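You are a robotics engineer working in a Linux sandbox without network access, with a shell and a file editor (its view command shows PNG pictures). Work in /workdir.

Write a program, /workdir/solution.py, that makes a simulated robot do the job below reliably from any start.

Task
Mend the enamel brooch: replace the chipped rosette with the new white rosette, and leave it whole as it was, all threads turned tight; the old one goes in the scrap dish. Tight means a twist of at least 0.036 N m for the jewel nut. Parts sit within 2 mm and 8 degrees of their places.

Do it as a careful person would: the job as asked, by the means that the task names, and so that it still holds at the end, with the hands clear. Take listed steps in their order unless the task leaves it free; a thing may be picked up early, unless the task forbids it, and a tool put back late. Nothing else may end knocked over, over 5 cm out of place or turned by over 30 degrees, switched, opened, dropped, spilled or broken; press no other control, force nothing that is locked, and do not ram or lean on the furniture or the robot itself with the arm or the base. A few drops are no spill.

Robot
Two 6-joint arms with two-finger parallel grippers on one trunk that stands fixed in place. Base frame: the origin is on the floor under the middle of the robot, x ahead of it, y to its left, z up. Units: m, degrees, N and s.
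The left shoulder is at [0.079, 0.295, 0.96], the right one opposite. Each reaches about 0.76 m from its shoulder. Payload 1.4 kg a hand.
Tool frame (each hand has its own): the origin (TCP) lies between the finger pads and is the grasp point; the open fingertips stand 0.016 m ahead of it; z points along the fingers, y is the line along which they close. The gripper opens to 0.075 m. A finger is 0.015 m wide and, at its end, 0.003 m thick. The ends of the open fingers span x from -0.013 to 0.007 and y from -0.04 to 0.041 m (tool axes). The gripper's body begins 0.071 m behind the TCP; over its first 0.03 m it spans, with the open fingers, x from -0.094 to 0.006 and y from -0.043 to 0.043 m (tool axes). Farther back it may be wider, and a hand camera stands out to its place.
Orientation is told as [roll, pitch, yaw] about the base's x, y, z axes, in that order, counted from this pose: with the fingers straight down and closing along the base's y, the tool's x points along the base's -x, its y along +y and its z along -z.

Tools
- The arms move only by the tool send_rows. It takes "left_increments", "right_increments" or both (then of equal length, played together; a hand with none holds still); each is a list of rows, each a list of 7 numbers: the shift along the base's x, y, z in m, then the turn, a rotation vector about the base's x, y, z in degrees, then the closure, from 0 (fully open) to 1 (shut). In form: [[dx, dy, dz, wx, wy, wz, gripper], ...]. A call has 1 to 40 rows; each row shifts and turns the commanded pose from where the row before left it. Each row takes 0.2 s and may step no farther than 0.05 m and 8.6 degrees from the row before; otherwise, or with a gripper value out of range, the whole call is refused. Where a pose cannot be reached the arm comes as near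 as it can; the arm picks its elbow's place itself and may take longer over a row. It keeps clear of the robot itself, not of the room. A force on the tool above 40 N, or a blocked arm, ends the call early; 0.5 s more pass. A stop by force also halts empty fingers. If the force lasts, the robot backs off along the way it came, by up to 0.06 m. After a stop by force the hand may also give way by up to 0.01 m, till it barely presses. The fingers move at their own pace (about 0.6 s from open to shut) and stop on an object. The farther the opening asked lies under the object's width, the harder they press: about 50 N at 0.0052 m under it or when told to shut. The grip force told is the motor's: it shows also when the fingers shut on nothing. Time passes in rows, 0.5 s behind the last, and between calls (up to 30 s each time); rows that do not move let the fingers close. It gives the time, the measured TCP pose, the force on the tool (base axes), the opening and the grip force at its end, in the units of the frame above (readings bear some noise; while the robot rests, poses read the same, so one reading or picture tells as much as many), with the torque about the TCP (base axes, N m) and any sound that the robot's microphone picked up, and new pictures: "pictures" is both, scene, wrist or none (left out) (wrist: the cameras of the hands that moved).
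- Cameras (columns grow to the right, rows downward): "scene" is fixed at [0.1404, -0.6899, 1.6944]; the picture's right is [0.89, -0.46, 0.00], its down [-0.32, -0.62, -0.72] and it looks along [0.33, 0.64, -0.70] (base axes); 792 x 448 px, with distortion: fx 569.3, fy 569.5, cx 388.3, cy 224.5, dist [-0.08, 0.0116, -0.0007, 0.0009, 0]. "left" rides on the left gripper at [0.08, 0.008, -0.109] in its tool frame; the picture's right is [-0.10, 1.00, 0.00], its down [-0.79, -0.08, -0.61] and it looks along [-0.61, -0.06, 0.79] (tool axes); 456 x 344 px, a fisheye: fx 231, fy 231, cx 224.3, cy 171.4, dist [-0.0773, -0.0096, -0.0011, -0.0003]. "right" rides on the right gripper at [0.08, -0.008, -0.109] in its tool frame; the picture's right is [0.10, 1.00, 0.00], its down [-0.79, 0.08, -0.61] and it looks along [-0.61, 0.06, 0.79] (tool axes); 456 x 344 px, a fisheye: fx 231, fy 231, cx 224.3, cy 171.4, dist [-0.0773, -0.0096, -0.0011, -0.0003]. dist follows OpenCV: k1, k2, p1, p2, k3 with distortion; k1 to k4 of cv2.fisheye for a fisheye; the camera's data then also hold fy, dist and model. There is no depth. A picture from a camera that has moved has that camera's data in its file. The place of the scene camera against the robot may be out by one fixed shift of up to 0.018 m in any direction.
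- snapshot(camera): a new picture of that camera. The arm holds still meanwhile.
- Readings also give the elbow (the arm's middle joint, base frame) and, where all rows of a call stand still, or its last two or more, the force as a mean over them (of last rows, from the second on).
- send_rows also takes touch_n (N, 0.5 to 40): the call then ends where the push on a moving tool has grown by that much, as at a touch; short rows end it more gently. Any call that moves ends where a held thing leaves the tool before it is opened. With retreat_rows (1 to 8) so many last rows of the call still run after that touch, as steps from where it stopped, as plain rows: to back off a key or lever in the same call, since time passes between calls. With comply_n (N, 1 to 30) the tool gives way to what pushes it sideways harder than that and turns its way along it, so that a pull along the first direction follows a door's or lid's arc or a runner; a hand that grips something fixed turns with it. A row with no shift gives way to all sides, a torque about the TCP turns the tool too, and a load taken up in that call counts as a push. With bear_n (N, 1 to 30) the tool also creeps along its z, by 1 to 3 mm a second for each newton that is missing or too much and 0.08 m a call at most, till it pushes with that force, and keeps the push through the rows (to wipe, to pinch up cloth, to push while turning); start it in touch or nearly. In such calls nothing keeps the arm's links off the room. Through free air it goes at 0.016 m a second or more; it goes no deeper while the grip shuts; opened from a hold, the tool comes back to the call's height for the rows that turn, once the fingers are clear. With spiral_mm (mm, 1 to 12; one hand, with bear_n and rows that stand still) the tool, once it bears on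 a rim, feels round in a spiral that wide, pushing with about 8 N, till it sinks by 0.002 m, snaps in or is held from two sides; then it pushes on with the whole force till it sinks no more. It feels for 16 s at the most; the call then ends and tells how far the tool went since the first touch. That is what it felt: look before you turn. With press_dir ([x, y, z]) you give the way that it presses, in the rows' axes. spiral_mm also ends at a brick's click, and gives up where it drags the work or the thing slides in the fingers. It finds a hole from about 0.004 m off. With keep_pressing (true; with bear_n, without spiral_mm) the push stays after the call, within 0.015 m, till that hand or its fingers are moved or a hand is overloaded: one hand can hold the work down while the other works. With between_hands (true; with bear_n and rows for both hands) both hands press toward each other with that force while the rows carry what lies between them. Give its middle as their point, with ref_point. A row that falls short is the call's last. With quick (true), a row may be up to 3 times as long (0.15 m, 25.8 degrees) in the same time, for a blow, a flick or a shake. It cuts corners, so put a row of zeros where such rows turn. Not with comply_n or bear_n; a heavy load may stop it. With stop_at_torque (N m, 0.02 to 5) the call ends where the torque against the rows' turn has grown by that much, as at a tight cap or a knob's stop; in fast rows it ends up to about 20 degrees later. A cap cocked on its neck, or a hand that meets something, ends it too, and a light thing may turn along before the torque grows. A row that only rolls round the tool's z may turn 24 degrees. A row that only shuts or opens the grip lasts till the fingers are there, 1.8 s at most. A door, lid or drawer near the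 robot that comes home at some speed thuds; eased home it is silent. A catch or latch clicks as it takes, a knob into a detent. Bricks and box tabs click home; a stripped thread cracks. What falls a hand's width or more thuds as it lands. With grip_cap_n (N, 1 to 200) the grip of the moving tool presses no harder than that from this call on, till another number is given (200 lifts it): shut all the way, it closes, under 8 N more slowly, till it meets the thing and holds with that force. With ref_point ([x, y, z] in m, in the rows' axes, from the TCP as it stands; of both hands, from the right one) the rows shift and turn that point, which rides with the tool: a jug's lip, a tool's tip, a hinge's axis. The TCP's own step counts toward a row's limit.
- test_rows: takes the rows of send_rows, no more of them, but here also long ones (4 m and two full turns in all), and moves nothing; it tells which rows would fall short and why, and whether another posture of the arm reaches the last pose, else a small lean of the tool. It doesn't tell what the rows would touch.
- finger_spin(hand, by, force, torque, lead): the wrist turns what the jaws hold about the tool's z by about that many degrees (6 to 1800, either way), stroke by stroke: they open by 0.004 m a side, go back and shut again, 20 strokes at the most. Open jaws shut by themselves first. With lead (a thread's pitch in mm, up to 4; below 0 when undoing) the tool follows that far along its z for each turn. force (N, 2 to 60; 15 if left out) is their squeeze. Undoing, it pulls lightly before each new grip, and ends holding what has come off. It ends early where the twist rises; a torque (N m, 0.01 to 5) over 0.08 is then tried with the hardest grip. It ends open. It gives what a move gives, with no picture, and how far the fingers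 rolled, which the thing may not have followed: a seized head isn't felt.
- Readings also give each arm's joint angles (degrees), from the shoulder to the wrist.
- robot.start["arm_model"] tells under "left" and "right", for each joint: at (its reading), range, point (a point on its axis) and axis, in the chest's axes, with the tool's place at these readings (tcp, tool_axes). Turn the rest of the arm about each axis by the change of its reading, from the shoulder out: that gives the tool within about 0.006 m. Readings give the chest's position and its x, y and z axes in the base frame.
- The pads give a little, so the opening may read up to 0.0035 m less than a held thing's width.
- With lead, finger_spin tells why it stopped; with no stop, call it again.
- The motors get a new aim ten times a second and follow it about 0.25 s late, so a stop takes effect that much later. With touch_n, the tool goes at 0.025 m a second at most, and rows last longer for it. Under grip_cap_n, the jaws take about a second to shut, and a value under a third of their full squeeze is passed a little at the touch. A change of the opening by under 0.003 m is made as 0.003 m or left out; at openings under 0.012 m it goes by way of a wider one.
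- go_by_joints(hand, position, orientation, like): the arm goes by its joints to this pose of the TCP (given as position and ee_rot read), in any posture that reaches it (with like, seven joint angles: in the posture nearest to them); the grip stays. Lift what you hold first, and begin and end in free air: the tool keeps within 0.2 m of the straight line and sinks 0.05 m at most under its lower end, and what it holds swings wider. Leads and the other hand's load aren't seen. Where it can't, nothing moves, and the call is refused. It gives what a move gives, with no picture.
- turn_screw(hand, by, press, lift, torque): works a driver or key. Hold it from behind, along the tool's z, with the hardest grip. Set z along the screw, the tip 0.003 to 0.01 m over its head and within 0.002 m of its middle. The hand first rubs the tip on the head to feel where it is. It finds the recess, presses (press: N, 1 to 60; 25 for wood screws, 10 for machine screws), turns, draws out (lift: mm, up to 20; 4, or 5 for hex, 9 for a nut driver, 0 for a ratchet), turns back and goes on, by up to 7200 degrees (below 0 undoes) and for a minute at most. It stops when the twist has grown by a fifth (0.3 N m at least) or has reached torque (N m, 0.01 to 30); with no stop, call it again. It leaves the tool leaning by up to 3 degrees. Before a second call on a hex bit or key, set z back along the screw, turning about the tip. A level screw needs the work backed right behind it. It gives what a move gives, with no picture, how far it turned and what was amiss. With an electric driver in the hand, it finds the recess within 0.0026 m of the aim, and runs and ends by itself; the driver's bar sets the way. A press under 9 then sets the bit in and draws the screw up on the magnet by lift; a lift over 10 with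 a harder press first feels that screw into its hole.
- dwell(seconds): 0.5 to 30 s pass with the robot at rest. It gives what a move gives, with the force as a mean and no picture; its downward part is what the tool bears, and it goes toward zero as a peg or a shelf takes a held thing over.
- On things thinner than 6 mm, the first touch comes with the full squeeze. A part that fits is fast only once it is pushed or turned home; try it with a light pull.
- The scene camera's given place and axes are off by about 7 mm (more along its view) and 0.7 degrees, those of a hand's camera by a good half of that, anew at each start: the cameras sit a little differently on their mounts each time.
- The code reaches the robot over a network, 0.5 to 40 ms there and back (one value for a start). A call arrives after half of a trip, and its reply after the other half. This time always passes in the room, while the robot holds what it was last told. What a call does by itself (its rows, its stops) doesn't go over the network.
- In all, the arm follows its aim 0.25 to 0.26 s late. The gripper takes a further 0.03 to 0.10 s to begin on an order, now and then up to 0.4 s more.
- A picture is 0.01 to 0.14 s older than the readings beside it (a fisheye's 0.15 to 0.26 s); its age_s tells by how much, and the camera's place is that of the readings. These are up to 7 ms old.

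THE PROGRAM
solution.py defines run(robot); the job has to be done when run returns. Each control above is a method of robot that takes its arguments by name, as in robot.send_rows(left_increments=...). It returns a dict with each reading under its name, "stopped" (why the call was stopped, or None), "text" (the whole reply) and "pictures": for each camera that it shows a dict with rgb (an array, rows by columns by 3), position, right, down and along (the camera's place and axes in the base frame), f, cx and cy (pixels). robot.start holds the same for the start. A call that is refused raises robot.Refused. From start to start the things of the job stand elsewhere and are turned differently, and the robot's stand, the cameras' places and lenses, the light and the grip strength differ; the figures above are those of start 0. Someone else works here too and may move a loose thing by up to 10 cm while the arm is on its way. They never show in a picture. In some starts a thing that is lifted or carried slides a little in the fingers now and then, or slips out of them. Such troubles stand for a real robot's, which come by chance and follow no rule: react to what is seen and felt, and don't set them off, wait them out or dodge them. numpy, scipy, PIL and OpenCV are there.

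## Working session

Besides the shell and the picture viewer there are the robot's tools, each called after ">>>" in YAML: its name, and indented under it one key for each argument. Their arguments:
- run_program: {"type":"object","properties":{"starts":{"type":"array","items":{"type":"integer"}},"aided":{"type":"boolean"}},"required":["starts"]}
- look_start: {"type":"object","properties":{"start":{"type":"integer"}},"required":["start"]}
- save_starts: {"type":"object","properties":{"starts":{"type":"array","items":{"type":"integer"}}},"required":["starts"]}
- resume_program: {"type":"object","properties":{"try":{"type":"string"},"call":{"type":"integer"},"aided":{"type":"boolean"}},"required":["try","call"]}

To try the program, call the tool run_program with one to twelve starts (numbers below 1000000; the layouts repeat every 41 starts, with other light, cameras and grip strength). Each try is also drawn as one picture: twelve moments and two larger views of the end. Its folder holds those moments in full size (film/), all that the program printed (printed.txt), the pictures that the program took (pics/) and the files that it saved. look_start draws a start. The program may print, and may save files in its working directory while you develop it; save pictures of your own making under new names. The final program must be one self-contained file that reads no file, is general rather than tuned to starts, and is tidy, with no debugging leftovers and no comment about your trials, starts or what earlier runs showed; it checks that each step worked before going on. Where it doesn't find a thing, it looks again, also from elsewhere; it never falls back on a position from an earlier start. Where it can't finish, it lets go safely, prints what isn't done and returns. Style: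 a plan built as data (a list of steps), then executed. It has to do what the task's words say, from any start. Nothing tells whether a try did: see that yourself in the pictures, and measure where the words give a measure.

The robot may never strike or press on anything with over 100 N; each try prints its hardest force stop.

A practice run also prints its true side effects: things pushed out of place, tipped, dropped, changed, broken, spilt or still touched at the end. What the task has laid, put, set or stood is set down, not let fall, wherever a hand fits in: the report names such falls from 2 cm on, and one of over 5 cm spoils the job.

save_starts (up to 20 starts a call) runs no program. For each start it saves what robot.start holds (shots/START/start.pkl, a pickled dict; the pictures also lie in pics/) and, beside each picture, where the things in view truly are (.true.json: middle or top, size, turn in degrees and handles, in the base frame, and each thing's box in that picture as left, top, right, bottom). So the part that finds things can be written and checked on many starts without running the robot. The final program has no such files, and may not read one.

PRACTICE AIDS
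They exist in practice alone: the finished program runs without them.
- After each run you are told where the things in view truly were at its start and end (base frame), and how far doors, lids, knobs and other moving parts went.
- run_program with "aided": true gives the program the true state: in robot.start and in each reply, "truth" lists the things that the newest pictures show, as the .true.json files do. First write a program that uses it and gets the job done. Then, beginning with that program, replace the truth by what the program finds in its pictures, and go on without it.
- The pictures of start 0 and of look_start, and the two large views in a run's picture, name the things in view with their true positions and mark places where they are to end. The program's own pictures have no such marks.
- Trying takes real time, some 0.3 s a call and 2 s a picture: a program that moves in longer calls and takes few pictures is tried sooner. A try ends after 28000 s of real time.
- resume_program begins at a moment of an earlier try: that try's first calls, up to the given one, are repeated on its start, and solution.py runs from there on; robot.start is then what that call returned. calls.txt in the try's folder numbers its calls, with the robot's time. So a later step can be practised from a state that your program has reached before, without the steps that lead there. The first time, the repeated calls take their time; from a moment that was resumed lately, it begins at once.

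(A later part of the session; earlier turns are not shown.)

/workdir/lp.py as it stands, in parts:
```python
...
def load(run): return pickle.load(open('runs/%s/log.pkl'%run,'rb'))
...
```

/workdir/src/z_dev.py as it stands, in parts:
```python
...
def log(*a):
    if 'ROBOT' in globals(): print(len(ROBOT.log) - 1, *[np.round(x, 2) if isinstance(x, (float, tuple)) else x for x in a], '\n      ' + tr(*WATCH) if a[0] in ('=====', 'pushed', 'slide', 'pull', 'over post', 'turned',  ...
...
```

View /workdir/my/v.png

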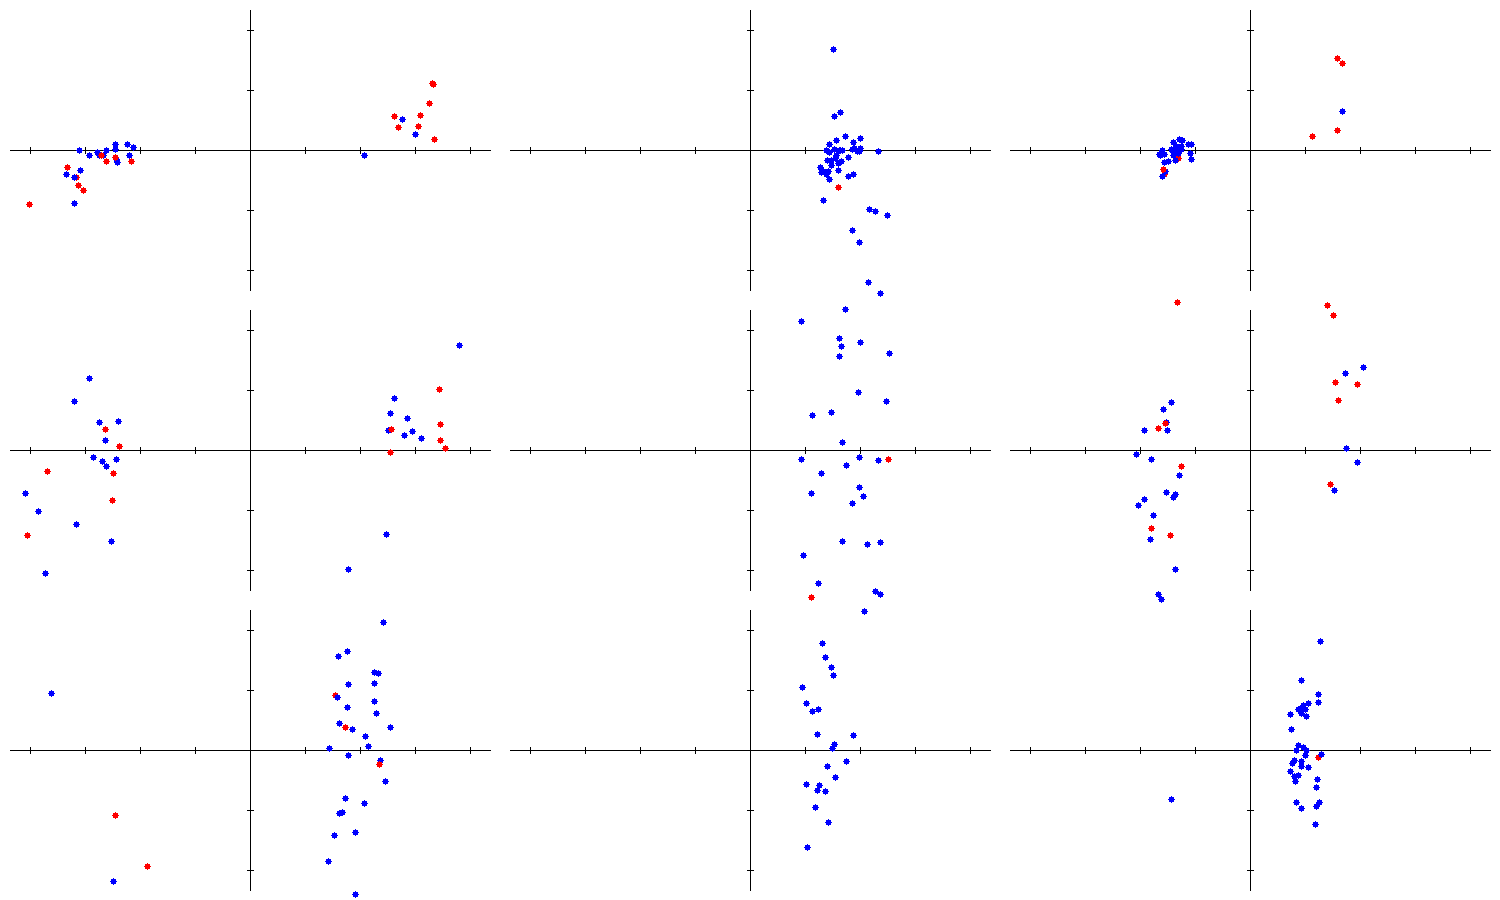

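```bash
cd /workdir; cat > /tmp/a.py <<'E'
import pickle,numpy as np,cv2,sys
np.set_printoptions(precision=2,suppress=True,linewidth=220,sign=' ',floatmode='fixed')
O=pickle.load(open('runs/%s/out.pkl'%sys.argv[1],'rb'))
L=pickle.load(open('runs/%s/log.pkl'%sys.argv[1],'rb'))[-len(O):]
for i,((k,j,a,q0,q),(n,kk,o)) in enumerate(zip(O,L)):
    if i<135: print(i,k,j,'%5.2f'%a,q,q-q0,o['left_position'],o['time'],[l for l in o['text'].split('\n') if not l.startswith(('left','right','chest','time'))])
E
python3 /tmp/a.py 024_start2; grep -c TEXT runs/024_start2/printed.txt
```

```text
0 A 1  3.32 [ 35.84  54.19  55.19  71.38  89.70  16.18] [-0.04  0.55 -0.10  0.03 -0.12  0.03] [0.4087, 0.0318, 0.8502] 8.2 []
1 A 1 -3.31 [ 35.86  54.05  55.05  71.40  89.72  16.19] [ 0.02 -0.15 -0.14  0.02  0.02  0.02] [0.4093, 0.0312, 0.8518] 9.2 []
2 A 1  2.63 [ 35.83  54.33  54.43  71.50  89.71  16.18] [-0.03  0.28 -0.62  0.10 -0.01 -0.02] [0.4109, 0.0303, 0.852] 10.1 []
3 A 1 -2.61 [ 35.77  54.23  54.11  71.38  89.69  16.20] [-0.06 -0.10 -0.32 -0.12 -0.02  0.02] [0.4129, 0.0293, 0.8538] 11.0 []
4 A 1 -2.12 [ 35.78  54.25  54.04  71.38  89.70  16.20] [ 0.01  0.02 -0.07 -0.00  0.01  0.00] [0.4131, 0.0291, 0.8539] 12.0 []
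5 A 1 -2.78 [ 35.74  54.23  54.03  71.39  89.71  16.18] [-0.04 -0.02 -0.01  0.01  0.01 -0.03] [0.4134, 0.0294, 0.8541] 12.9 []
6 A 1 -3.10 [ 35.83  54.22  54.02  71.39  89.71  16.17] [ 0.09 -0.01 -0.01  0.00  0.00 -0.00] [0.413, 0.0288, 0.8542] 13.8 []
7 A 1 -2.67 [ 35.83  54.18  53.99  71.41  89.71  16.18] [ 0.00 -0.05 -0.03  0.02 -0.00  0.00] [0.4131, 0.0287, 0.8547] 14.8 []
8 A 1 -2.60 [ 35.79  54.18  53.94  71.44  89.71  16.21] [-0.04 -0.00 -0.05  0.03  0.00  0.03] [0.4133, 0.0289, 0.8549] 15.7 []
9 A 1 -2.42 [ 35.83  54.10  54.03  71.35  89.71  16.17] [ 0.03 -0.08  0.09 -0.09 -0.00 -0.03] [0.4133, 0.0286, 0.8551] 16.6 []
10 A 1 -2.44 [ 35.82  54.10  54.00  71.37  89.72  16.22] [-0.01  0.00 -0.03  0.02  0.01  0.05] [0.4134, 0.0286, 0.8552] 17.5 []
11 A 1  3.35 [ 35.90  54.18  53.92  71.43  89.71  16.21] [ 0.09  0.08 -0.07  0.06 -0.01 -0.01] [0.4129, 0.0281, 0.8549] 18.5 []
12 A 1 -3.02 [ 35.91  53.85  53.98  71.35  89.70  16.22] [ 0.00 -0.33  0.05 -0.08 -0.01  0.00] [0.4135, 0.0276, 0.8571] 19.4 []
13 A 1 -2.44 [ 35.87  53.89  53.88  71.39  89.71  16.20] [-0.04  0.04 -0.09  0.05  0.01 -0.02] [0.4138, 0.0278, 0.8572] 20.3 []
14 A 1 -3.34 [ 35.85  53.69  54.00  71.29  89.70  16.18] [-0.02 -0.20  0.11 -0.10 -0.01 -0.02] [0.4141, 0.0278, 0.8582] 21.2 []
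15 A 1 -2.23 [ 35.87  53.74  53.91  71.36  89.69  16.19] [ 0.02  0.05 -0.09  0.07 -0.00  0.01] [0.414, 0.0276, 0.8582] 22.2 []
16 A 1 -3.09 [ 35.88  53.57  53.89  71.41  89.70  16.20] [ 0.01 -0.17 -0.02  0.05  0.01  0.01] [0.4141, 0.0274, 0.8596] 23.1 []
17 A 1  3.27 [ 35.84  53.96  53.59  71.47  89.68  16.18] [-0.04  0.39 -0.29  0.06 -0.02 -0.02] [0.4146, 0.0274, 0.8578] 24.0 []
18 A 1  2.77 [ 35.77  54.22  52.85  71.53  89.70  16.19] [-0.07  0.26 -0.74  0.06  0.02  0.01] [0.417, 0.0264, 0.8587] 25.0 []
19 A 1 -2.16 [ 35.76  54.12  52.72  71.50  89.68  16.19] [-0.01 -0.09 -0.14 -0.03 -0.02 -0.01] [0.4178, 0.0259, 0.8599] 25.9 []
20 A 1 -3.19 [ 35.75  53.68  52.73  71.51  89.70  16.23] [-0.01 -0.44  0.01  0.00  0.02  0.04] [0.4184, 0.0256, 0.8632] 26.8 []
21 A 1 -2.42 [ 35.79  53.58  52.67  71.44  89.71  16.20] [ 0.04 -0.10 -0.05 -0.07  0.01 -0.03] [0.4189, 0.0249, 0.8641] 27.9 []
22 A 1 -2.74 [ 35.76  53.53  52.67  71.43  89.68  16.18] [-0.03 -0.05 -0.01 -0.01 -0.03 -0.02] [0.4191, 0.025, 0.8645] 28.8 []
23 A 1  3.06 [ 35.74  53.72  52.74  71.44  89.69  16.23] [-0.02  0.19  0.07  0.01  0.00  0.04] [0.4186, 0.0255, 0.8628] 29.7 []
24 A 1 -3.15 [ 35.80  53.50  52.73  71.42  89.67  16.21] [ 0.07 -0.23 -0.00 -0.02 -0.01 -0.02] [0.4186, 0.0248, 0.8645] 30.6 []
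25 A 1  3.10 [ 35.83  53.78  52.61  71.52  89.67  16.23] [ 0.03  0.29 -0.13  0.10 -0.00  0.02] [0.4182, 0.0248, 0.8629] 31.7 []
26 A 1 -3.12 [ 35.77  53.49  52.34  71.53  89.67  16.19] [-0.06 -0.29 -0.26  0.00  0.00 -0.04] [0.4198, 0.0243, 0.8661] 32.6 []
27 A 1 -2.19 [ 35.79  53.44  52.37  71.50  89.69  16.19] [ 0.01 -0.05  0.03 -0.03  0.01  0.01] [0.4198, 0.0242, 0.8663] 33.5 []
28 A 1 -3.20 [ 35.78  53.22  52.28  71.47  89.67  16.19] [-0.01 -0.23 -0.09 -0.03 -0.02  0.00] [0.4206, 0.0236, 0.8684] 34.5 []
29 A 1  2.69 [ 35.80  53.40  51.99  71.59  89.61  16.20] [ 0.02  0.19 -0.29  0.12 -0.05  0.01] [0.4208, 0.0231, 0.8682] 35.4 []
30 A 1  2.09 [ 35.89  53.36  51.58  71.51  89.69  16.20] [ 0.10 -0.04 -0.41 -0.07  0.07 -0.01] [0.4222, 0.0214, 0.8701] 36.3 []
31 A 1  3.02 [ 35.89  53.49  51.58  71.49  89.62  16.20] [ 0.00  0.13  0.00 -0.02 -0.06  0.00] [0.422, 0.0213, 0.8691] 37.2 []
32 A 1 -2.45 [ 35.92  53.42  51.59  71.47  89.68  16.21] [ 0.02 -0.06  0.01 -0.02  0.06  0.01] [0.4221, 0.0212, 0.8695] 38.2 []
33 A 1 -2.91 [ 35.87  53.38  51.61  71.45  89.64  16.18] [-0.04 -0.05  0.02 -0.02 -0.04 -0.03] [0.4223, 0.0214, 0.8698] 39.1 []
34 A 1  3.33 [ 35.84  53.92  51.53  71.52  89.62  16.22] [-0.03  0.54 -0.08  0.08 -0.02  0.04] [0.4217, 0.022, 0.866] 40.0 []
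35 A 1 -2.71 [ 35.84  53.88  51.51  71.52  89.68  16.22] [-0.01 -0.04 -0.02 -0.01  0.06 -0.01] [0.422, 0.0221, 0.8664] 41.0 []
36 A 2  1.62 [ 35.78  54.00  51.20  71.59  89.65  16.19] [-0.06  0.12 -0.31  0.08 -0.04 -0.03] [0.4229, 0.0219, 0.8667] 41.9 []
37 A 2  1.30 [ 35.78  53.92  51.01  71.58  89.64  16.19] [ 0.00 -0.08 -0.19 -0.02 -0.01 -0.00] [0.4237, 0.0213, 0.868] 42.8 []
38 A 2  2.02 [ 35.80  53.92  51.02  71.59  89.64  16.20] [ 0.02 -0.01  0.01  0.01 -0.00  0.01] [0.4235, 0.0212, 0.868] 43.8 []
39 A 2  1.99 [ 35.79  53.92  51.02  71.58  89.64  16.19] [-0.01  0.00 -0.01 -0.01  0.00 -0.00] [0.4236, 0.0212, 0.868] 44.7 []
40 A 2  1.48 [ 35.82  53.96  50.93  71.63  89.63  16.21] [ 0.02  0.04 -0.09  0.06 -0.01  0.01] [0.4235, 0.021, 0.8681] 45.6 []
41 A 2  1.45 [ 35.84  53.99  50.68  71.68  89.61  16.22] [ 0.02  0.03 -0.25  0.05 -0.02  0.01] [0.4241, 0.0203, 0.8689] 46.5 []
42 A 2  1.33 [ 35.79  54.04  50.50  71.66  89.63  16.19] [-0.05  0.05 -0.18 -0.02  0.02 -0.03] [0.425, 0.0202, 0.8692] 47.5 []
43 A 2  1.41 [ 35.80  54.06  50.41  71.68  89.63  16.19] [ 0.00  0.02 -0.09  0.02 -0.00  0.00] [0.4252, 0.02, 0.8694] 48.4 []
44 A 2  1.53 [ 35.82  53.95  50.41  71.62  89.61  16.20] [ 0.02 -0.10  0.00 -0.06 -0.03  0.01] [0.4253, 0.0196, 0.8702] 49.3 []
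45 A 2  1.42 [ 35.82  54.04  50.23  71.70  89.61  16.20] [-0.00  0.08 -0.18  0.08  0.00  0.00] [0.4256, 0.0194, 0.8703] 50.3 []
46 A 2  1.28 [ 35.76  53.99  50.09  71.67  89.59  16.23] [-0.05 -0.04 -0.15 -0.03 -0.01  0.02] [0.4265, 0.0192, 0.8712] 51.2 []
47 A 2  1.62 [ 35.78  54.01  49.91  71.71  89.60  16.23] [ 0.01  0.01 -0.17  0.04  0.01  0.01] [0.4269, 0.0188, 0.8718] 52.1 []
48 A 2  1.79 [ 35.76  53.97  49.69  71.69  89.60  16.22] [-0.01 -0.04 -0.22 -0.01 -0.00 -0.01] [0.4278, 0.0183, 0.873] 53.0 []
49 A 2  1.86 [ 35.76  53.96  49.70  71.70  89.60  16.21] [-0.01 -0.00  0.01  0.01  0.00 -0.01] [0.4278, 0.0184, 0.873] 54.0 []
50 A 2  1.62 [ 35.78  53.96  49.70  71.69  89.60  16.23] [ 0.02  0.00 -0.00 -0.00 -0.00  0.01] [0.4277, 0.0182, 0.873] 54.9 []
51 A 2  1.79 [ 35.74  54.00  49.64  71.72  89.61  16.20] [-0.04  0.03 -0.06  0.03  0.01 -0.03] [0.428, 0.0185, 0.873] 55.8 []
52 A 2  1.55 [ 35.69  54.02  49.57  71.75  89.60  16.18] [-0.04  0.02 -0.07  0.03 -0.01 -0.02] [0.4283, 0.0187, 0.8731] 56.8 []
53 A 2  1.44 [ 35.66  53.95  49.55  71.61  89.58  16.21] [-0.04 -0.06 -0.02 -0.14 -0.02  0.03] [0.4291, 0.0184, 0.8736] 57.7 []
54 A 2  1.47 [ 35.66  54.03  49.42  71.68  89.58  16.21] [ 0.00  0.07 -0.13  0.07 -0.00  0.00] [0.4292, 0.0183, 0.8736] 58.6 []
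55 A 2  1.34 [ 35.70  54.11  49.00  71.79  89.60  16.24] [ 0.04  0.08 -0.42  0.10  0.02  0.02] [0.43, 0.0173, 0.8747] 59.6 []
56 A 2  1.89 [ 35.70  54.00  48.79  71.69  89.61  16.23] [-0.00 -0.11 -0.21 -0.10  0.01 -0.01] [0.4312, 0.0165, 0.8764] 60.5 []
57 A 2  1.38 [ 35.68  54.08  48.59  71.80  89.62  16.22] [-0.02  0.09 -0.20  0.11  0.00 -0.01] [0.4315, 0.0165, 0.8766] 61.4 []
58 A 2  1.62 [ 35.68  54.09  48.48  71.78  89.58  16.22] [-0.00  0.01 -0.11 -0.02 -0.03 -0.00] [0.4319, 0.0161, 0.877] 62.3 []
59 A 2  1.64 [ 35.70  54.08  48.47  71.78  89.58  16.23] [ 0.02 -0.01 -0.01  0.00 -0.00  0.01] [0.4318, 0.0159, 0.8771] 63.3 []
60 A 2  1.95 [ 35.70  54.08  48.46  71.78  89.58  16.23] [-0.01 -0.01 -0.01 -0.00  0.00 -0.00] [0.4319, 0.0159, 0.8772] 64.2 []
61 A 2  1.57 [ 35.69  54.10  48.41  71.80  89.59  16.22] [-0.01  0.02 -0.05  0.01  0.02 -0.01] [0.432, 0.016, 0.8772] 65.1 []
62 A 2  1.57 [ 35.73  54.04  48.49  71.75  89.59  16.24] [ 0.04 -0.06  0.08 -0.05 -0.01  0.02] [0.4318, 0.0157, 0.8773] 66.1 []
63 A 2  1.44 [ 35.76  54.02  48.53  71.72  89.60  16.20] [ 0.04 -0.02  0.04 -0.03  0.01 -0.04] [0.4316, 0.0156, 0.8773] 67.0 []
64 A 2  1.53 [ 35.77  54.01  48.81  71.72  89.60  16.21] [ 0.00 -0.00  0.28 -0.01  0.00  0.01] [0.4307, 0.0162, 0.8762] 67.9 []
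65 A 2  1.74 [ 35.78  54.02  48.92  71.72  89.59  16.22] [ 0.01  0.00  0.11  0.00 -0.02  0.01] [0.4302, 0.0164, 0.8757] 68.8 []
66 A 2  1.90 [ 35.79  54.00  48.94  71.74  89.59  16.23] [ 0.01 -0.02  0.01  0.02 -0.00  0.01] [0.43, 0.0164, 0.8758] 69.8 []
67 A 2  1.89 [ 35.86  53.97  49.00  71.72  89.59  16.21] [ 0.07 -0.03  0.06 -0.03  0.01 -0.01] [0.4296, 0.016, 0.8758] 70.7 []
68 A 2  2.01 [ 35.86  54.06  49.10  71.75  89.61  16.22] [ 0.00  0.09  0.10  0.03  0.02  0.01] [0.4291, 0.0164, 0.8747] 71.6 []
69 A 2  1.68 [ 35.81  54.06  49.09  71.74  89.61  16.19] [-0.05  0.00 -0.01 -0.01 -0.01 -0.03] [0.4294, 0.0167, 0.8747] 72.6 []
70 A 2  1.67 [ 35.78  54.01  48.99  71.68  89.59  16.22] [-0.03 -0.05 -0.10 -0.06 -0.02  0.03] [0.4301, 0.0164, 0.8755] 73.5 []
71 A 2  1.39 [ 35.78  54.00  48.99  71.69  89.59  16.22] [-0.00 -0.01 -0.00  0.01 -0.00  0.00] [0.4301, 0.0164, 0.8756] 74.4 []
72 A 3 -1.55 [ 35.84  53.99  48.99  71.49  89.57  16.20] [ 0.06 -0.01 -0.00 -0.20 -0.01 -0.03] [0.4305, 0.0155, 0.8756] 75.3 []
73 A 3 -1.54 [ 35.86  53.97  49.00  71.31  89.60  16.21] [ 0.02 -0.01  0.01 -0.18  0.02  0.01] [0.431, 0.015, 0.8756] 76.3 []
74 A 3  1.14 [ 35.83  54.01  48.92  71.42  89.57  16.25] [-0.03  0.03 -0.08  0.12 -0.03  0.04] [0.4309, 0.0152, 0.8757] 77.2 []
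75 A 3 -1.30 [ 35.83  53.95  49.00  71.35  89.59  16.25] [-0.00 -0.06  0.08 -0.07  0.02 -0.00] [0.431, 0.0152, 0.8758] 78.2 []
76 A 3 -1.59 [ 35.82  53.98  48.90  71.13  89.57  16.24] [-0.01  0.04 -0.10 -0.22 -0.02 -0.01] [0.4321, 0.0145, 0.8759] 79.1 []
77 A 3 -1.30 [ 35.88  53.97  48.89  71.10  89.59  16.21] [ 0.06 -0.01 -0.01 -0.03  0.02 -0.03] [0.432, 0.0141, 0.876] 80.0 []
78 A 3  1.59 [ 35.80  53.99  48.86  71.27  89.56  16.23] [-0.08  0.01 -0.04  0.17 -0.03  0.02] [0.4319, 0.0148, 0.8761] 80.9 []
79 A 3  1.67 [ 35.75  54.04  48.70  71.58  89.59  16.20] [-0.05  0.05 -0.16  0.32  0.03 -0.03] [0.4316, 0.0157, 0.8764] 81.9 []
80 A 3 -1.49 [ 35.76  53.99  48.69  71.49  89.61  16.20] [ 0.01 -0.05 -0.01 -0.10  0.03  0.00] [0.432, 0.0154, 0.8768] 82.9 []
81 A 3 -1.24 [ 35.78  54.02  48.44  71.52  89.59  16.21] [ 0.02  0.03 -0.25  0.03 -0.02  0.01] [0.4325, 0.0147, 0.8776] 83.8 []
82 A 3 -1.65 [ 35.77  54.05  48.22  71.48  89.57  16.20] [-0.01  0.03 -0.22 -0.04 -0.02 -0.01] [0.4334, 0.0141, 0.8783] 84.8 []
83 A 3  1.68 [ 35.72  54.10  47.49  72.20  89.55  16.23] [-0.05  0.06 -0.73  0.72 -0.03  0.03] [0.4335, 0.0144, 0.8811] 85.7 []
84 A 3 -1.27 [ 35.75  54.12  46.81  72.19  89.61  16.23] [ 0.03  0.02 -0.68 -0.01  0.07 -0.00] [0.4357, 0.0128, 0.8837] 86.6 []
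85 A 3 -1.29 [ 35.78  54.20  45.81  72.20  89.59  16.23] [ 0.03  0.07 -1.00  0.01 -0.02 -0.00] [0.4386, 0.0103, 0.8873] 87.5 []
86 A 3 -1.37 [ 35.79  54.20  45.71  72.20  89.60  16.24] [ 0.01  0.00 -0.10 -0.00  0.01  0.00] [0.4389, 0.01, 0.8877] 88.5 []
87 A 3 -1.36 [ 35.82  54.11  45.60  72.11  89.58  16.25] [ 0.02 -0.09 -0.11 -0.09 -0.02  0.01] [0.4395, 0.0092, 0.8889] 89.4 []
88 A 3 -1.23 [ 35.80  54.17  45.27  72.18  89.56  16.23] [-0.02  0.06 -0.33  0.08 -0.02 -0.02] [0.4403, 0.0088, 0.8898] 90.3 []
89 A 3 -1.33 [ 35.78  54.20  45.20  72.21  89.57  16.22] [-0.02  0.02 -0.07  0.03  0.00 -0.01] [0.4405, 0.0089, 0.8899] 91.2 []
90 A 3 -1.63 [ 35.82  54.20  45.18  72.17  89.58  16.29] [ 0.05 -0.00 -0.02 -0.04  0.02  0.07] [0.4405, 0.0084, 0.89] 92.2 []
91 A 3 -1.24 [ 35.88  54.18  45.07  72.18  89.60  16.27] [ 0.06 -0.01 -0.11  0.00  0.02 -0.02] [0.4406, 0.0078, 0.8906] 93.1 []
92 A 3  1.59 [ 35.85  54.26  44.20  72.94  89.50  16.21] [-0.03  0.08 -0.87  0.76 -0.10 -0.06] [0.4406, 0.0078, 0.8938] 94.0 []
93 A 3 -1.56 [ 35.87  54.26  43.93  72.78  89.53  16.30] [ 0.02 -0.00 -0.27 -0.16  0.03  0.10] [0.4419, 0.0067, 0.8949] 95.0 []
94 A 3 -1.28 [ 35.83  54.27  43.12  72.86  89.53  16.27] [-0.04  0.01 -0.81  0.09 -0.01 -0.04] [0.4443, 0.0054, 0.8984] 95.9 []
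95 A 3 -1.06 [ 35.84  54.29  42.88  72.78  89.52  16.26] [ 0.01  0.02 -0.25 -0.08 -0.01 -0.00] [0.4453, 0.0046, 0.8993] 96.8 []
96 A 3 -1.28 [ 35.85  54.28  42.77  72.78  89.53  16.27] [ 0.01 -0.00 -0.11 -0.00  0.01  0.00] [0.4456, 0.0043, 0.8998] 97.8 []
97 A 3 -1.12 [ 35.88  54.30  42.61  72.83  89.54  16.28] [ 0.03  0.01 -0.16  0.04  0.01  0.01] [0.4458, 0.0039, 0.9004] 98.7 []
98 A 3 -1.41 [ 35.87  54.32  42.43  72.82  89.53  16.27] [-0.00  0.02 -0.18 -0.01 -0.02 -0.01] [0.4463, 0.0035, 0.901] 99.6 []
99 A 3 -1.55 [ 35.82  54.37  42.33  72.78  89.53  16.29] [-0.06  0.05 -0.10 -0.04  0.01  0.02] [0.447, 0.0036, 0.901] 100.5 []
100 A 3 -1.60 [ 35.83  54.35  42.21  72.78  89.51  16.29] [ 0.01 -0.02 -0.12 -0.00 -0.02  0.00] [0.4473, 0.0032, 0.9017] 101.5 []
101 A 3 -1.43 [ 35.78  54.33  41.61  72.78  89.49  16.25] [-0.05 -0.02 -0.60  0.00 -0.02 -0.04] [0.4493, 0.0022, 0.9045] 102.4 []
102 A 3 -1.55 [ 35.73  54.32  41.59  72.67  89.52  16.27] [-0.06 -0.01 -0.02 -0.11  0.02  0.02] [0.4501, 0.0023, 0.9047] 103.3 []
103 A 3 -1.09 [ 35.76  54.30  41.63  72.65  89.51  16.29] [ 0.03 -0.02  0.04 -0.03 -0.00  0.01] [0.4499, 0.0021, 0.9047] 104.3 []
104 A 3 -1.39 [ 35.81  54.39  41.21  72.71  89.50  16.31] [ 0.05  0.09 -0.42  0.06 -0.01  0.02] [0.4505, 0.001, 0.9058] 105.3 []
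105 A 3 -1.38 [ 35.81  54.35  41.21  72.66  89.52  16.30] [-0.00 -0.05 -0.01 -0.05  0.02 -0.00] [0.4508, 0.0009, 0.9062] 106.2 []
106 A 3 -1.06 [ 35.81  54.40  41.11  72.71  89.52  16.31] [ 0.01  0.05 -0.09  0.04 -0.00  0.00] [0.4508, 0.0008, 0.9062] 107.2 []
107 A 3 -1.48 [ 35.83  54.38  40.80  72.61  89.52  16.30] [ 0.01 -0.02 -0.31 -0.10  0.01 -0.00] [0.452, -0.0002, 0.9078] 108.2 []
108 B 1 -2.63 [ 35.81  54.55  39.70  72.82  89.48  16.27] [-0.02  0.17 -1.11  0.21 -0.04 -0.04] [0.4544, -0.0018, 0.9114] 109.3 []
109 B 1 -2.62 [ 35.71  54.62  38.25  73.24  89.47  16.29] [-0.10  0.08 -1.45  0.42 -0.01  0.02] [0.4575, -0.003, 0.9173] 110.5 []
110 B 1 -2.60 [ 35.77  54.48  38.42  73.12  89.50  16.31] [ 0.06 -0.14  0.17 -0.12  0.02  0.03] [0.4572, -0.0034, 0.9177] 111.9 []
111 B 1 -2.84 [ 35.72  54.42  38.50  73.08  89.49  16.29] [-0.04 -0.06  0.09 -0.04 -0.01 -0.02] [0.4574, -0.0031, 0.9178] 113.0 []
112 B 1 -2.42 [ 35.72  54.34  38.81  72.97  89.47  16.29] [-0.01 -0.08  0.30 -0.11 -0.01  0.00] [0.457, -0.0028, 0.9171] 114.1 []
113 B 1 -2.69 [ 35.78  54.25  38.82  72.97  89.49  16.27] [ 0.06 -0.09  0.02  0.01  0.02 -0.03] [0.4567, -0.0031, 0.9178] 115.3 []
114 B 1 -3.16 [ 35.73  53.63  38.91  72.98  89.46  16.28] [-0.05 -0.62  0.09  0.00 -0.03  0.01] [0.457, -0.0029, 0.9226] 116.4 []
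115 B 1 -4.08 [ 35.71  53.27  38.70  73.11  89.48  16.30] [-0.02 -0.36 -0.22  0.13  0.02  0.03] [0.4574, -0.003, 0.9266] 117.5 []
116 B 1  3.56 [ 35.70  53.28  38.72  73.12  89.48  16.29] [-0.02  0.01  0.02  0.01  0.00 -0.01] [0.4574, -0.0028, 0.9264] 118.8 []
117 B 1 -4.05 [ 35.76  52.56  38.67  73.08  89.50  16.30] [ 0.06 -0.71 -0.04 -0.03  0.02  0.00] [0.4577, -0.0036, 0.9326] 119.9 []
118 B 1  2.55 [ 35.83  52.54  38.82  72.99  89.50  16.28] [ 0.07 -0.02  0.15 -0.10  0.00 -0.02] [0.4573, -0.004, 0.9321] 121.0 []
119 B 1  2.51 [ 35.79  52.70  38.48  73.16  89.49  16.32] [-0.04  0.16 -0.34  0.18 -0.01  0.04] [0.4577, -0.004, 0.9323] 122.1 []
120 B 1  2.81 [ 35.75  52.82  38.13  73.13  89.43  16.29] [-0.04  0.12 -0.36 -0.04 -0.07 -0.03] [0.4588, -0.0046, 0.933] 123.3 []
121 B 1  2.86 [ 35.75  53.08  37.31  73.31  89.45  16.32] [ 0.00  0.26 -0.82  0.19  0.02  0.03] [0.4602, -0.0056, 0.9346] 124.4 []
122 B 1 -3.69 [ 35.74  52.91  37.00  73.21  89.42  16.29] [-0.02 -0.18 -0.30 -0.11 -0.02 -0.03] [0.4615, -0.0064, 0.9376] 125.5 []
123 B 1  3.44 [ 35.76  53.42  36.77  73.25  89.43  16.32] [ 0.02  0.51 -0.24  0.04  0.00  0.03] [0.4617, -0.0068, 0.9344] 126.7 []
124 B 1  3.12 [ 35.82  53.51  36.50  73.38  89.48  16.29] [ 0.06  0.10 -0.27  0.13  0.05 -0.03] [0.4617, -0.0072, 0.9348] 127.8 []
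125 B 1  2.62 [ 35.79  53.94  35.32  73.52  89.47  16.31] [-0.02  0.43 -1.17  0.14 -0.01  0.02] [0.4642, -0.0088, 0.9367] 129.0 []
126 B 1 -2.38 [ 35.75  53.98  34.47  73.77  89.42  16.31] [-0.04  0.03 -0.85  0.25 -0.05 -0.00] [0.4656, -0.0095, 0.9404] 130.2 []
127 B 1 -2.73 [ 35.77  54.21  32.58  74.16  89.41  16.31] [ 0.03  0.23 -1.89  0.40 -0.01  0.01] [0.4686, -0.012, 0.9473] 131.3 []
128 B 1 -3.18 [ 35.78  54.61  30.61  74.80  89.41  16.32] [ 0.00  0.41 -1.97  0.64 -0.00  0.00] [0.4709, -0.0137, 0.953] 132.4 []
129 B 1 -2.92 [ 35.83  55.21  26.89  76.19  89.36  16.31] [ 0.05  0.59 -3.72  1.39 -0.04 -0.01] [0.4739, -0.0166, 0.9651] 133.5 []
130 B 1 -3.84 [ 35.84  54.70  27.18  75.78  89.38  16.37] [ 0.01 -0.51  0.29 -0.41  0.01  0.06] [0.4746, -0.0172, 0.9685] 134.7 []
131 B 1 -2.51 [ 35.88  53.93  28.42  75.31  89.39  16.39] [ 0.04 -0.76  1.24 -0.47  0.01  0.02] [0.4733, -0.0167, 0.9694] 135.8 []
132 B 1 -3.71 [ 35.86  52.90  28.81  75.22  89.41  16.38] [-0.02 -1.03  0.39 -0.09  0.02 -0.01] [0.4728, -0.016, 0.9765] 136.9 []
133 B 1  2.58 [ 35.84  53.08  28.41  75.44  89.36  16.37] [-0.02  0.17 -0.40  0.22 -0.05 -0.01] [0.4729, -0.016, 0.9768] 138.2 []
134 B 1  2.96 [ 35.75  53.23  28.09  75.55  89.36  16.33] [-0.09  0.16 -0.32  0.11 -0.01 -0.04] [0.4737, -0.0156, 0.9769] 139.4 []
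0
```

```bash
cd /workdir; cat > /tmp/a.py <<'E'
import pickle,numpy as np,cv2,sys
np.set_printoptions(precision=2,suppress=True,linewidth=220,sign=' ',floatmode='fixed')
O=pickle.load(open('runs/%s/out.pkl'%sys.argv[1],'rb'))
L=pickle.load(open('runs/%s/log.pkl'%sys.argv[1],'rb'))[-len(O):]
for i,((k,j,a,q0,q),(n,kk,o)) in enumerate(zip(O,L)):
    if i>270 or 56<i<72: print(i,k,j,'%5.2f'%a,q,o['left_joint angles'],o['left_position'],o['left_ee_rot'],o['left_elbow'])
E
python3 /tmp/a.py 024_start2; sed -n 5,8p runs/024_start2/calls.txt | cut -c1-600
```

```text
57 A 2  1.38 [ 35.68  54.08  48.59  71.80  89.62  16.22] [35.7, 54.1, 0.0, 48.6, 71.8, 89.6, 16.2] [0.4315, 0.0165, 0.8766] [-1.9, -5.2, -19.4] [0.2501, 0.1639, 1.1151]
58 A 2  1.62 [ 35.68  54.09  48.48  71.78  89.58  16.22] [35.7, 54.1, 0.0, 48.5, 71.8, 89.6, 16.2] [0.4319, 0.0161, 0.877] [-2.0, -5.3, -19.4] [0.2501, 0.1639, 1.1151]
59 A 2  1.64 [ 35.70  54.08  48.47  71.78  89.58  16.23] [35.7, 54.1, 0.0, 48.5, 71.8, 89.6, 16.2] [0.4318, 0.0159, 0.8771] [-2.0, -5.3, -19.4] [0.2501, 0.1639, 1.1151]
60 A 2  1.95 [ 35.70  54.08  48.46  71.78  89.58  16.23] [35.7, 54.1, 0.0, 48.5, 71.8, 89.6, 16.2] [0.4319, 0.0159, 0.8772] [-2.0, -5.3, -19.4] [0.2501, 0.1639, 1.1151]
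61 A 2  1.57 [ 35.69  54.10  48.41  71.80  89.59  16.22] [35.7, 54.1, 0.0, 48.4, 71.8, 89.6, 16.2] [0.432, 0.016, 0.8772] [-2.0, -5.4, -19.4] [0.2501, 0.1639, 1.1151]
62 A 2  1.57 [ 35.73  54.04  48.49  71.75  89.59  16.24] [35.7, 54.0, 0.0, 48.5, 71.8, 89.6, 16.2] [0.4318, 0.0157, 0.8773] [-2.0, -5.4, -19.4] [0.25, 0.163, 1.115]
63 A 2  1.44 [ 35.76  54.02  48.53  71.72  89.60  16.20] [35.8, 54.0, 0.0, 48.5, 71.7, 89.6, 16.2] [0.4316, 0.0156, 0.8773] [-2.0, -5.4, -19.5] [0.25, 0.163, 1.115]
64 A 2  1.53 [ 35.77  54.01  48.81  71.72  89.60  16.21] [35.8, 54.0, 0.0, 48.8, 71.7, 89.6, 16.2] [0.4307, 0.0162, 0.8762] [-1.9, -5.1, -19.5] [0.25, 0.163, 1.115]
65 A 2  1.74 [ 35.78  54.02  48.92  71.72  89.59  16.22] [35.8, 54.0, 0.0, 48.9, 71.7, 89.6, 16.2] [0.4302, 0.0164, 0.8757] [-1.9, -5.0, -19.5] [0.2487, 0.1629, 1.1149]
66 A 2  1.90 [ 35.79  54.00  48.94  71.74  89.59  16.23] [35.8, 54.0, 0.0, 48.9, 71.7, 89.6, 16.2] [0.43, 0.0164, 0.8758] [-1.9, -5.0, -19.5] [0.2487, 0.1629, 1.1149]
67 A 2  1.89 [ 35.86  53.97  49.00  71.72  89.59  16.21] [35.9, 54.0, 0.0, 49.0, 71.7, 89.6, 16.2] [0.4296, 0.016, 0.8758] [-1.9, -5.0, -19.6] [0.2487, 0.1629, 1.1149]
68 A 2  2.01 [ 35.86  54.06  49.10  71.75  89.61  16.22] [35.9, 54.0, 0.0, 49.1, 71.8, 89.6, 16.2] [0.4291, 0.0164, 0.8747] [-1.8, -4.8, -19.6] [0.2487, 0.1629, 1.1149]
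69 A 2  1.68 [ 35.81  54.06  49.09  71.74  89.61  16.19] [35.8, 54.0, 0.0, 49.1, 71.8, 89.6, 16.2] [0.4294, 0.0167, 0.8747] [-1.8, -4.8, -19.6] [0.2487, 0.1629, 1.1149]
70 A 2  1.67 [ 35.78  54.01  48.99  71.68  89.59  16.22] [35.8, 54.0, 0.0, 49.0, 71.7, 89.6, 16.2] [0.4301, 0.0164, 0.8755] [-1.9, -5.0, -19.5] [0.2487, 0.1629, 1.1149]
71 A 2  1.39 [ 35.78  54.00  48.99  71.69  89.59  16.22] [35.8, 54.0, 0.0, 49.0, 71.7, 89.6, 16.2] [0.4301, 0.0164, 0.8756] [-1.9, -5.0, -19.5] [0.2487, 0.1629, 1.1149]
271 C 2  0.95 [ 35.66  52.78  26.01  59.32  89.18  16.65] [35.7, 52.8, 0.0, 26.0, 59.3, 89.2, 16.7] [0.5287, -0.055, 1.0193] [-15.2, -39.6, -13.9] [0.2471, 0.1661, 1.1199]
272 C 2  1.42 [ 35.67  53.08  25.41  59.63  89.22  16.66] [35.7, 53.1, 0.0, 25.4, 59.6, 89.2, 16.7] [0.5289, -0.0552, 1.0194] [-15.1, -39.6, -13.9] [0.248, 0.165, 1.119]
273 C 2  1.47 [ 35.66  52.98  22.72  59.95  89.18  16.66] [35.7, 53.0, 0.0, 22.7, 59.9, 89.2, 16.7] [0.5314, -0.0569, 1.0365] [-16.4, -41.8, -13.1] [0.247, 0.1649, 1.1191]
274 C 2  1.34 [ 35.64  53.79  21.11  60.81  89.20  16.69] [35.7, 53.8, 0.0, 21.1, 60.8, 89.2, 16.7] [0.5318, -0.0569, 1.0365] [-16.4, -41.8, -13.0] [0.2489, 0.1641, 1.116]
275 C 2  1.03 [ 35.71  53.72  20.82  60.71  89.18  16.66] [35.7, 53.7, 0.0, 20.8, 60.7, 89.2, 16.7] [0.5319, -0.0579, 1.0393] [-16.6, -42.2, -13.0] [0.2489, 0.1641, 1.116]
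276 C 2  0.93 [ 35.75  52.72  24.39  59.35  89.20  16.68] [35.8, 52.7, 0.0, 24.4, 59.4, 89.2, 16.7] [0.5303, -0.0572, 1.03] [-16.0, -41.1, -13.4] [0.247, 0.1648, 1.1201]
277 C 2  0.93 [ 35.74  52.85  26.81  58.99  89.20  16.68] [35.8, 52.8, 0.0, 26.8, 59.0, 89.2, 16.7] [0.5282, -0.0556, 1.0144] [-14.9, -39.0, -14.1] [0.247, 0.1648, 1.1201]
278 C 2  1.48 [ 35.74  52.19  29.63  58.33  89.22  16.68] [35.8, 52.2, 0.0, 29.6, 58.3, 89.2, 16.7] [0.5252, -0.0534, 1.0048] [-14.2, -37.7, -14.5] [0.245, 0.1659, 1.1218]
279 C 2  0.97 [ 35.68  52.48  27.30  58.82  89.18  16.60] [35.7, 52.5, 0.0, 27.3, 58.8, 89.2, 16.6] [0.528, -0.0547, 1.0154] [-14.9, -39.1, -14.1] [0.2461, 0.1659, 1.121]
280 C 2  1.27 [ 35.64  53.24  24.31  59.68  89.19  16.61] [35.7, 53.2, 0.0, 24.3, 59.7, 89.2, 16.6] [0.5306, -0.056, 1.0246] [-15.6, -40.4, -13.6] [0.2481, 0.165, 1.118]
281 C 2  1.03 [ 35.67  53.09  24.70  59.51  89.23  16.68] [35.7, 53.1, 0.0, 24.7, 59.5, 89.2, 16.7] [0.5303, -0.0561, 1.0241] [-15.5, -40.3, -13.6] [0.2481, 0.165, 1.1191]
282 C 2  1.51 [ 35.67  53.60  22.80  60.10  89.20  16.69] [35.7, 53.6, 0.0, 22.8, 60.1, 89.2, 16.7] [0.5314, -0.0571, 1.0295] [-16.0, -41.1, -13.3] [0.2489, 0.1641, 1.1169]
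283 C 2  1.24 [ 35.68  53.35  23.14  59.82  89.17  16.68] [35.7, 53.3, 0.0, 23.1, 59.8, 89.2, 16.7] [0.5315, -0.0573, 1.0305] [-16.1, -41.2, -13.3] [0.2479, 0.165, 1.118]
284 C 2  1.05 [ 35.68  53.71  22.32  60.22  89.21  16.71] [35.7, 53.7, 0.0, 22.3, 60.2, 89.2, 16.7] [0.5317, -0.0574, 1.0311] [-16.1, -41.3, -13.2] [0.2491, 0.1638, 1.1161]
285 C 2  1.23 [ 35.67  53.69  21.99  60.19  89.19  16.70] [35.7, 53.7, 0.0, 22.0, 60.2, 89.2, 16.7] [0.5323, -0.0577, 1.0335] [-16.3, -41.6, -13.1] [0.2491, 0.1638, 1.1161]
286 C 2  1.14 [ 35.61  53.52  22.31  60.00  89.17  16.68] [35.6, 53.5, 0.0, 22.3, 60.0, 89.2, 16.7] [0.5326, -0.0573, 1.0336] [-16.3, -41.6, -13.1] [0.249, 0.165, 1.1172]
287 C 2  1.15 [ 35.58  52.72  25.09  58.98  89.13  16.67] [35.6, 52.7, 0.0, 25.1, 59.0, 89.1, 16.7] [0.5314, -0.0561, 1.0265] [-15.8, -40.7, -13.4] [0.2472, 0.166, 1.1201]
288 C 3  1.25 [ 35.66  52.63  25.93  58.92  89.17  16.67] [35.7, 52.6, 0.0, 25.9, 58.9, 89.2, 16.7] [0.5299, -0.0559, 1.0223] [-15.5, -40.1, -13.7] [0.2472, 0.166, 1.1201]
289 C 3  1.29 [ 35.69  53.43  23.83  59.83  89.17  16.66] [35.7, 53.4, 0.0, 23.8, 59.8, 89.2, 16.7] [0.5306, -0.0568, 1.0254] [-15.7, -40.5, -13.6] [0.2482, 0.1651, 1.1169]
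290 C 3  1.20 [ 35.71  53.07  24.10  59.51  89.19  16.70] [35.7, 53.1, 0.0, 24.1, 59.5, 89.2, 16.7] [0.5307, -0.0571, 1.028] [-15.9, -40.9, -13.4] [0.248, 0.165, 1.119]
291 C 3  0.87 [ 35.74  52.83  25.03  59.30  89.23  16.68] [35.8, 52.8, 0.0, 25.0, 59.3, 89.2, 16.7] [0.5298, -0.0566, 1.025] [-15.6, -40.5, -13.6] [0.247, 0.1651, 1.12]
292 C 3  0.94 [ 35.69  53.41  23.80  59.88  89.20  16.70] [35.7, 53.4, 0.0, 23.8, 59.9, 89.2, 16.7] [0.5305, -0.0567, 1.0257] [-15.7, -40.5, -13.5] [0.2479, 0.165, 1.117]
293 C 3  0.82 [ 35.67  53.18  24.21  59.62  89.21  16.68] [35.7, 53.2, 0.0, 24.2, 59.6, 89.2, 16.7] [0.5306, -0.0565, 1.026] [-15.7, -40.6, -13.5] [0.2479, 0.165, 1.1178]
294 C 3  0.91 [ 35.63  53.48  23.53  59.97  89.22  16.71] [35.6, 53.5, 0.0, 23.5, 59.9, 89.2, 16.7] [0.531, -0.0563, 1.0264] [-15.7, -40.6, -13.4] [0.249, 0.1649, 1.1169]
295 C 3  0.84 [ 35.62  53.03  24.14  59.53  89.17  16.66] [35.6, 53.0, 0.0, 24.1, 59.5, 89.2, 16.7] [0.5311, -0.0563, 1.0281] [-15.9, -40.9, -13.4] [0.2478, 0.1651, 1.1188]
296 C 3  0.94 [ 35.60  52.94  24.75  59.43  89.17  16.67] [35.6, 52.9, 0.0, 24.7, 59.4, 89.2, 16.7] [0.5306, -0.0557, 1.0254] [-15.7, -40.5, -13.5] [0.2471, 0.166, 1.1191]
297 C 3  0.74 [ 35.60  53.20  24.23  59.73  89.17  16.66] [35.6, 53.2, 0.0, 24.2, 59.7, 89.2, 16.7] [0.5307, -0.0557, 1.0254] [-15.7, -40.5, -13.5] [0.2478, 0.165, 1.118]
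298 C 3  1.27 [ 35.66  52.84  26.01  59.29  89.21  16.67] [35.7, 52.8, 0.0, 26.0, 59.3, 89.2, 16.7] [0.529, -0.0551, 1.0189] [-15.1, -39.5, -13.9] [0.2469, 0.1661, 1.1199]
299 C 3  0.81 [ 35.65  52.74  26.22  59.20  89.21  16.66] [35.7, 52.7, 0.0, 26.2, 59.2, 89.2, 16.7] [0.5289, -0.0549, 1.0187] [-15.1, -39.5, -13.9] [0.2469, 0.1661, 1.1199]
300 C 3  0.76 [ 35.63  52.90  25.89  59.37  89.22  16.70] [35.6, 52.9, 0.0, 25.9, 59.4, 89.2, 16.7] [0.5291, -0.0549, 1.0188] [-15.1, -39.5, -13.8] [0.247, 0.1661, 1.119]
301 C 3  0.93 [ 35.60  52.42  26.40  58.89  89.21  16.67] [35.6, 52.4, 0.0, 26.4, 58.9, 89.2, 16.7] [0.5296, -0.0548, 1.0215] [-15.3, -39.9, -13.7] [0.246, 0.1661, 1.1208]
302 C 3  1.24 [ 35.61  52.78  26.08  59.29  89.21  16.69] [35.6, 52.8, 0.0, 26.1, 59.3, 89.2, 16.7] [0.5291, -0.0546, 1.019] [-15.1, -39.5, -13.8] [0.2468, 0.1659, 1.1199]
303 C 3  1.25 [ 35.60  53.20  24.94  59.75  89.19  16.63] [35.6, 53.2, 0.0, 24.9, 59.7, 89.2, 16.6] [0.5297, -0.0549, 1.0209] [-15.3, -39.8, -13.7] [0.2479, 0.1649, 1.1181]
304 C 3  1.06 [ 35.65  52.93  24.92  59.61  89.20  16.64] [35.7, 52.9, 0.0, 24.9, 59.6, 89.2, 16.6] [0.5296, -0.0555, 1.024] [-15.5, -40.2, -13.6] [0.2471, 0.166, 1.1191]
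305 C 3  0.74 [ 35.75  52.78  25.21  59.43  89.21  16.69] [35.8, 52.8, 0.0, 25.2, 59.4, 89.2, 16.7] [0.529, -0.0563, 1.0241] [-15.5, -40.2, -13.7] [0.247, 0.165, 1.1201]
306 C 3  1.02 [ 35.72  52.78  25.51  59.43  89.16  16.68] [35.7, 52.8, 0.0, 25.5, 59.4, 89.2, 16.7] [0.5287, -0.0559, 1.0223] [-15.4, -39.9, -13.8] [0.2472, 0.166, 1.12]
307 C 3  0.97 [ 35.72  53.12  24.81  59.80  89.17  16.68] [35.7, 53.1, 0.0, 24.8, 59.8, 89.2, 16.7] [0.5289, -0.056, 1.0224] [-15.4, -39.9, -13.8] [0.2479, 0.1649, 1.118]
308 C 3  0.84 [ 35.69  53.11  24.70  59.80  89.20  16.69] [35.7, 53.1, 0.0, 24.7, 59.8, 89.2, 16.7] [0.5293, -0.0558, 1.0232] [-15.4, -40.0, -13.7] [0.2479, 0.1649, 1.118]
309 C 3  0.81 [ 35.71  52.67  24.98  59.58  89.20  16.69] [35.7, 52.7, 0.0, 25.0, 59.6, 89.2, 16.7] [0.529, -0.0559, 1.0263] [-15.6, -40.4, -13.6] [0.2469, 0.166, 1.1201]
310 C 3  0.88 [ 35.73  52.69  25.01  59.61  89.19  16.71] [35.7, 52.7, 0.0, 25.0, 59.6, 89.2, 16.7] [0.5287, -0.056, 1.0259] [-15.6, -40.3, -13.6] [0.2469, 0.166, 1.1201]
311 C 3  1.20 [ 35.70  52.21  27.33  59.15  89.18  16.67] [35.7, 52.2, 0.0, 27.3, 59.1, 89.2, 16.7] [0.5266, -0.054, 1.0172] [-14.9, -39.0, -14.1] [0.246, 0.166, 1.1221]
312 C 3  1.07 [ 35.72  52.54  26.74  59.53  89.21  16.69] [35.7, 52.5, 0.0, 26.7, 59.5, 89.2, 16.7] [0.5265, -0.0542, 1.0167] [-14.8, -38.9, -14.1] [0.2458, 0.166, 1.121]
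313 C 3  0.98 [ 35.67  52.56  26.72  59.55  89.20  16.62] [35.7, 52.6, 0.0, 26.7, 59.5, 89.2, 16.6] [0.5268, -0.0537, 1.0166] [-14.8, -38.9, -14.1] [0.2471, 0.1659, 1.1198]
314 C 3  1.19 [ 35.71  52.03  28.34  58.93  89.19  16.65] [35.7, 52.0, 0.0, 28.3, 58.9, 89.2, 16.7] [0.5255, -0.0533, 1.0131] [-14.6, -38.5, -14.3] [0.245, 0.1672, 1.1231]
315 C 3  1.01 [ 35.67  51.91  28.19  58.89  89.19  16.61] [35.7, 51.9, 0.0, 28.2, 58.9, 89.2, 16.6] [0.5261, -0.0532, 1.0154] [-14.7, -38.7, -14.2] [0.245, 0.1672, 1.1231]
316 C 3  1.02 [ 35.70  52.22  28.74  59.23  89.19  16.62] [35.7, 52.2, 0.0, 28.7, 59.2, 89.2, 16.6] [0.5242, -0.0522, 1.0081] [-14.2, -37.7, -14.5] [0.246, 0.166, 1.1221]
317 C 3  1.30 [ 35.71  52.28  28.98  59.19  89.22  16.62] [35.7, 52.3, 0.0, 29.0, 59.2, 89.2, 16.6] [0.524, -0.0521, 1.0062] [-14.0, -37.4, -14.6] [0.246, 0.166, 1.1221]
318 C 3  0.89 [ 35.66  52.18  28.41  59.52  89.19  16.60] [35.7, 52.2, 0.0, 28.4, 59.5, 89.2, 16.6] [0.5241, -0.0516, 1.01] [-14.2, -37.7, -14.5] [0.2461, 0.1669, 1.1219]
319 C 3  0.93 [ 35.66  52.47  27.81  59.83  89.19  16.61] [35.7, 52.5, 0.0, 27.8, 59.8, 89.2, 16.6] [0.5243, -0.0518, 1.0102] [-14.2, -37.7, -14.5] [0.2461, 0.166, 1.1211]
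320 C 3  1.02 [ 35.67  52.57  26.09  60.12  89.20  16.62] [35.7, 52.6, 0.0, 26.1, 60.1, 89.2, 16.6] [0.5261, -0.0532, 1.0192] [-14.8, -38.9, -14.1] [0.2461, 0.166, 1.1211]
321 C 3  1.24 [ 35.68  52.33  26.19  59.87  89.20  16.62] [35.7, 52.3, 0.0, 26.2, 59.9, 89.2, 16.6] [0.5264, -0.0536, 1.0215] [-15.0, -39.3, -14.0] [0.2461, 0.166, 1.1211]
322 C 3  0.93 [ 35.66  52.18  26.91  59.73  89.20  16.66] [35.7, 52.2, 0.0, 26.9, 59.7, 89.2, 16.7] [0.5258, -0.0528, 1.0188] [-14.8, -38.9, -14.1] [0.2461, 0.1672, 1.122]
323 C 3  0.78 [ 35.64  52.08  28.00  59.61  89.19  16.63] [35.6, 52.1, 0.0, 28.0, 59.6, 89.2, 16.6] [0.5245, -0.0517, 1.0133] [-14.4, -38.1, -14.3] [0.245, 0.1671, 1.122]
5 10.1 s send_rows
6 11.0 s send_rows
7 12.0 s send_rows
8 12.9 s send_rows
```

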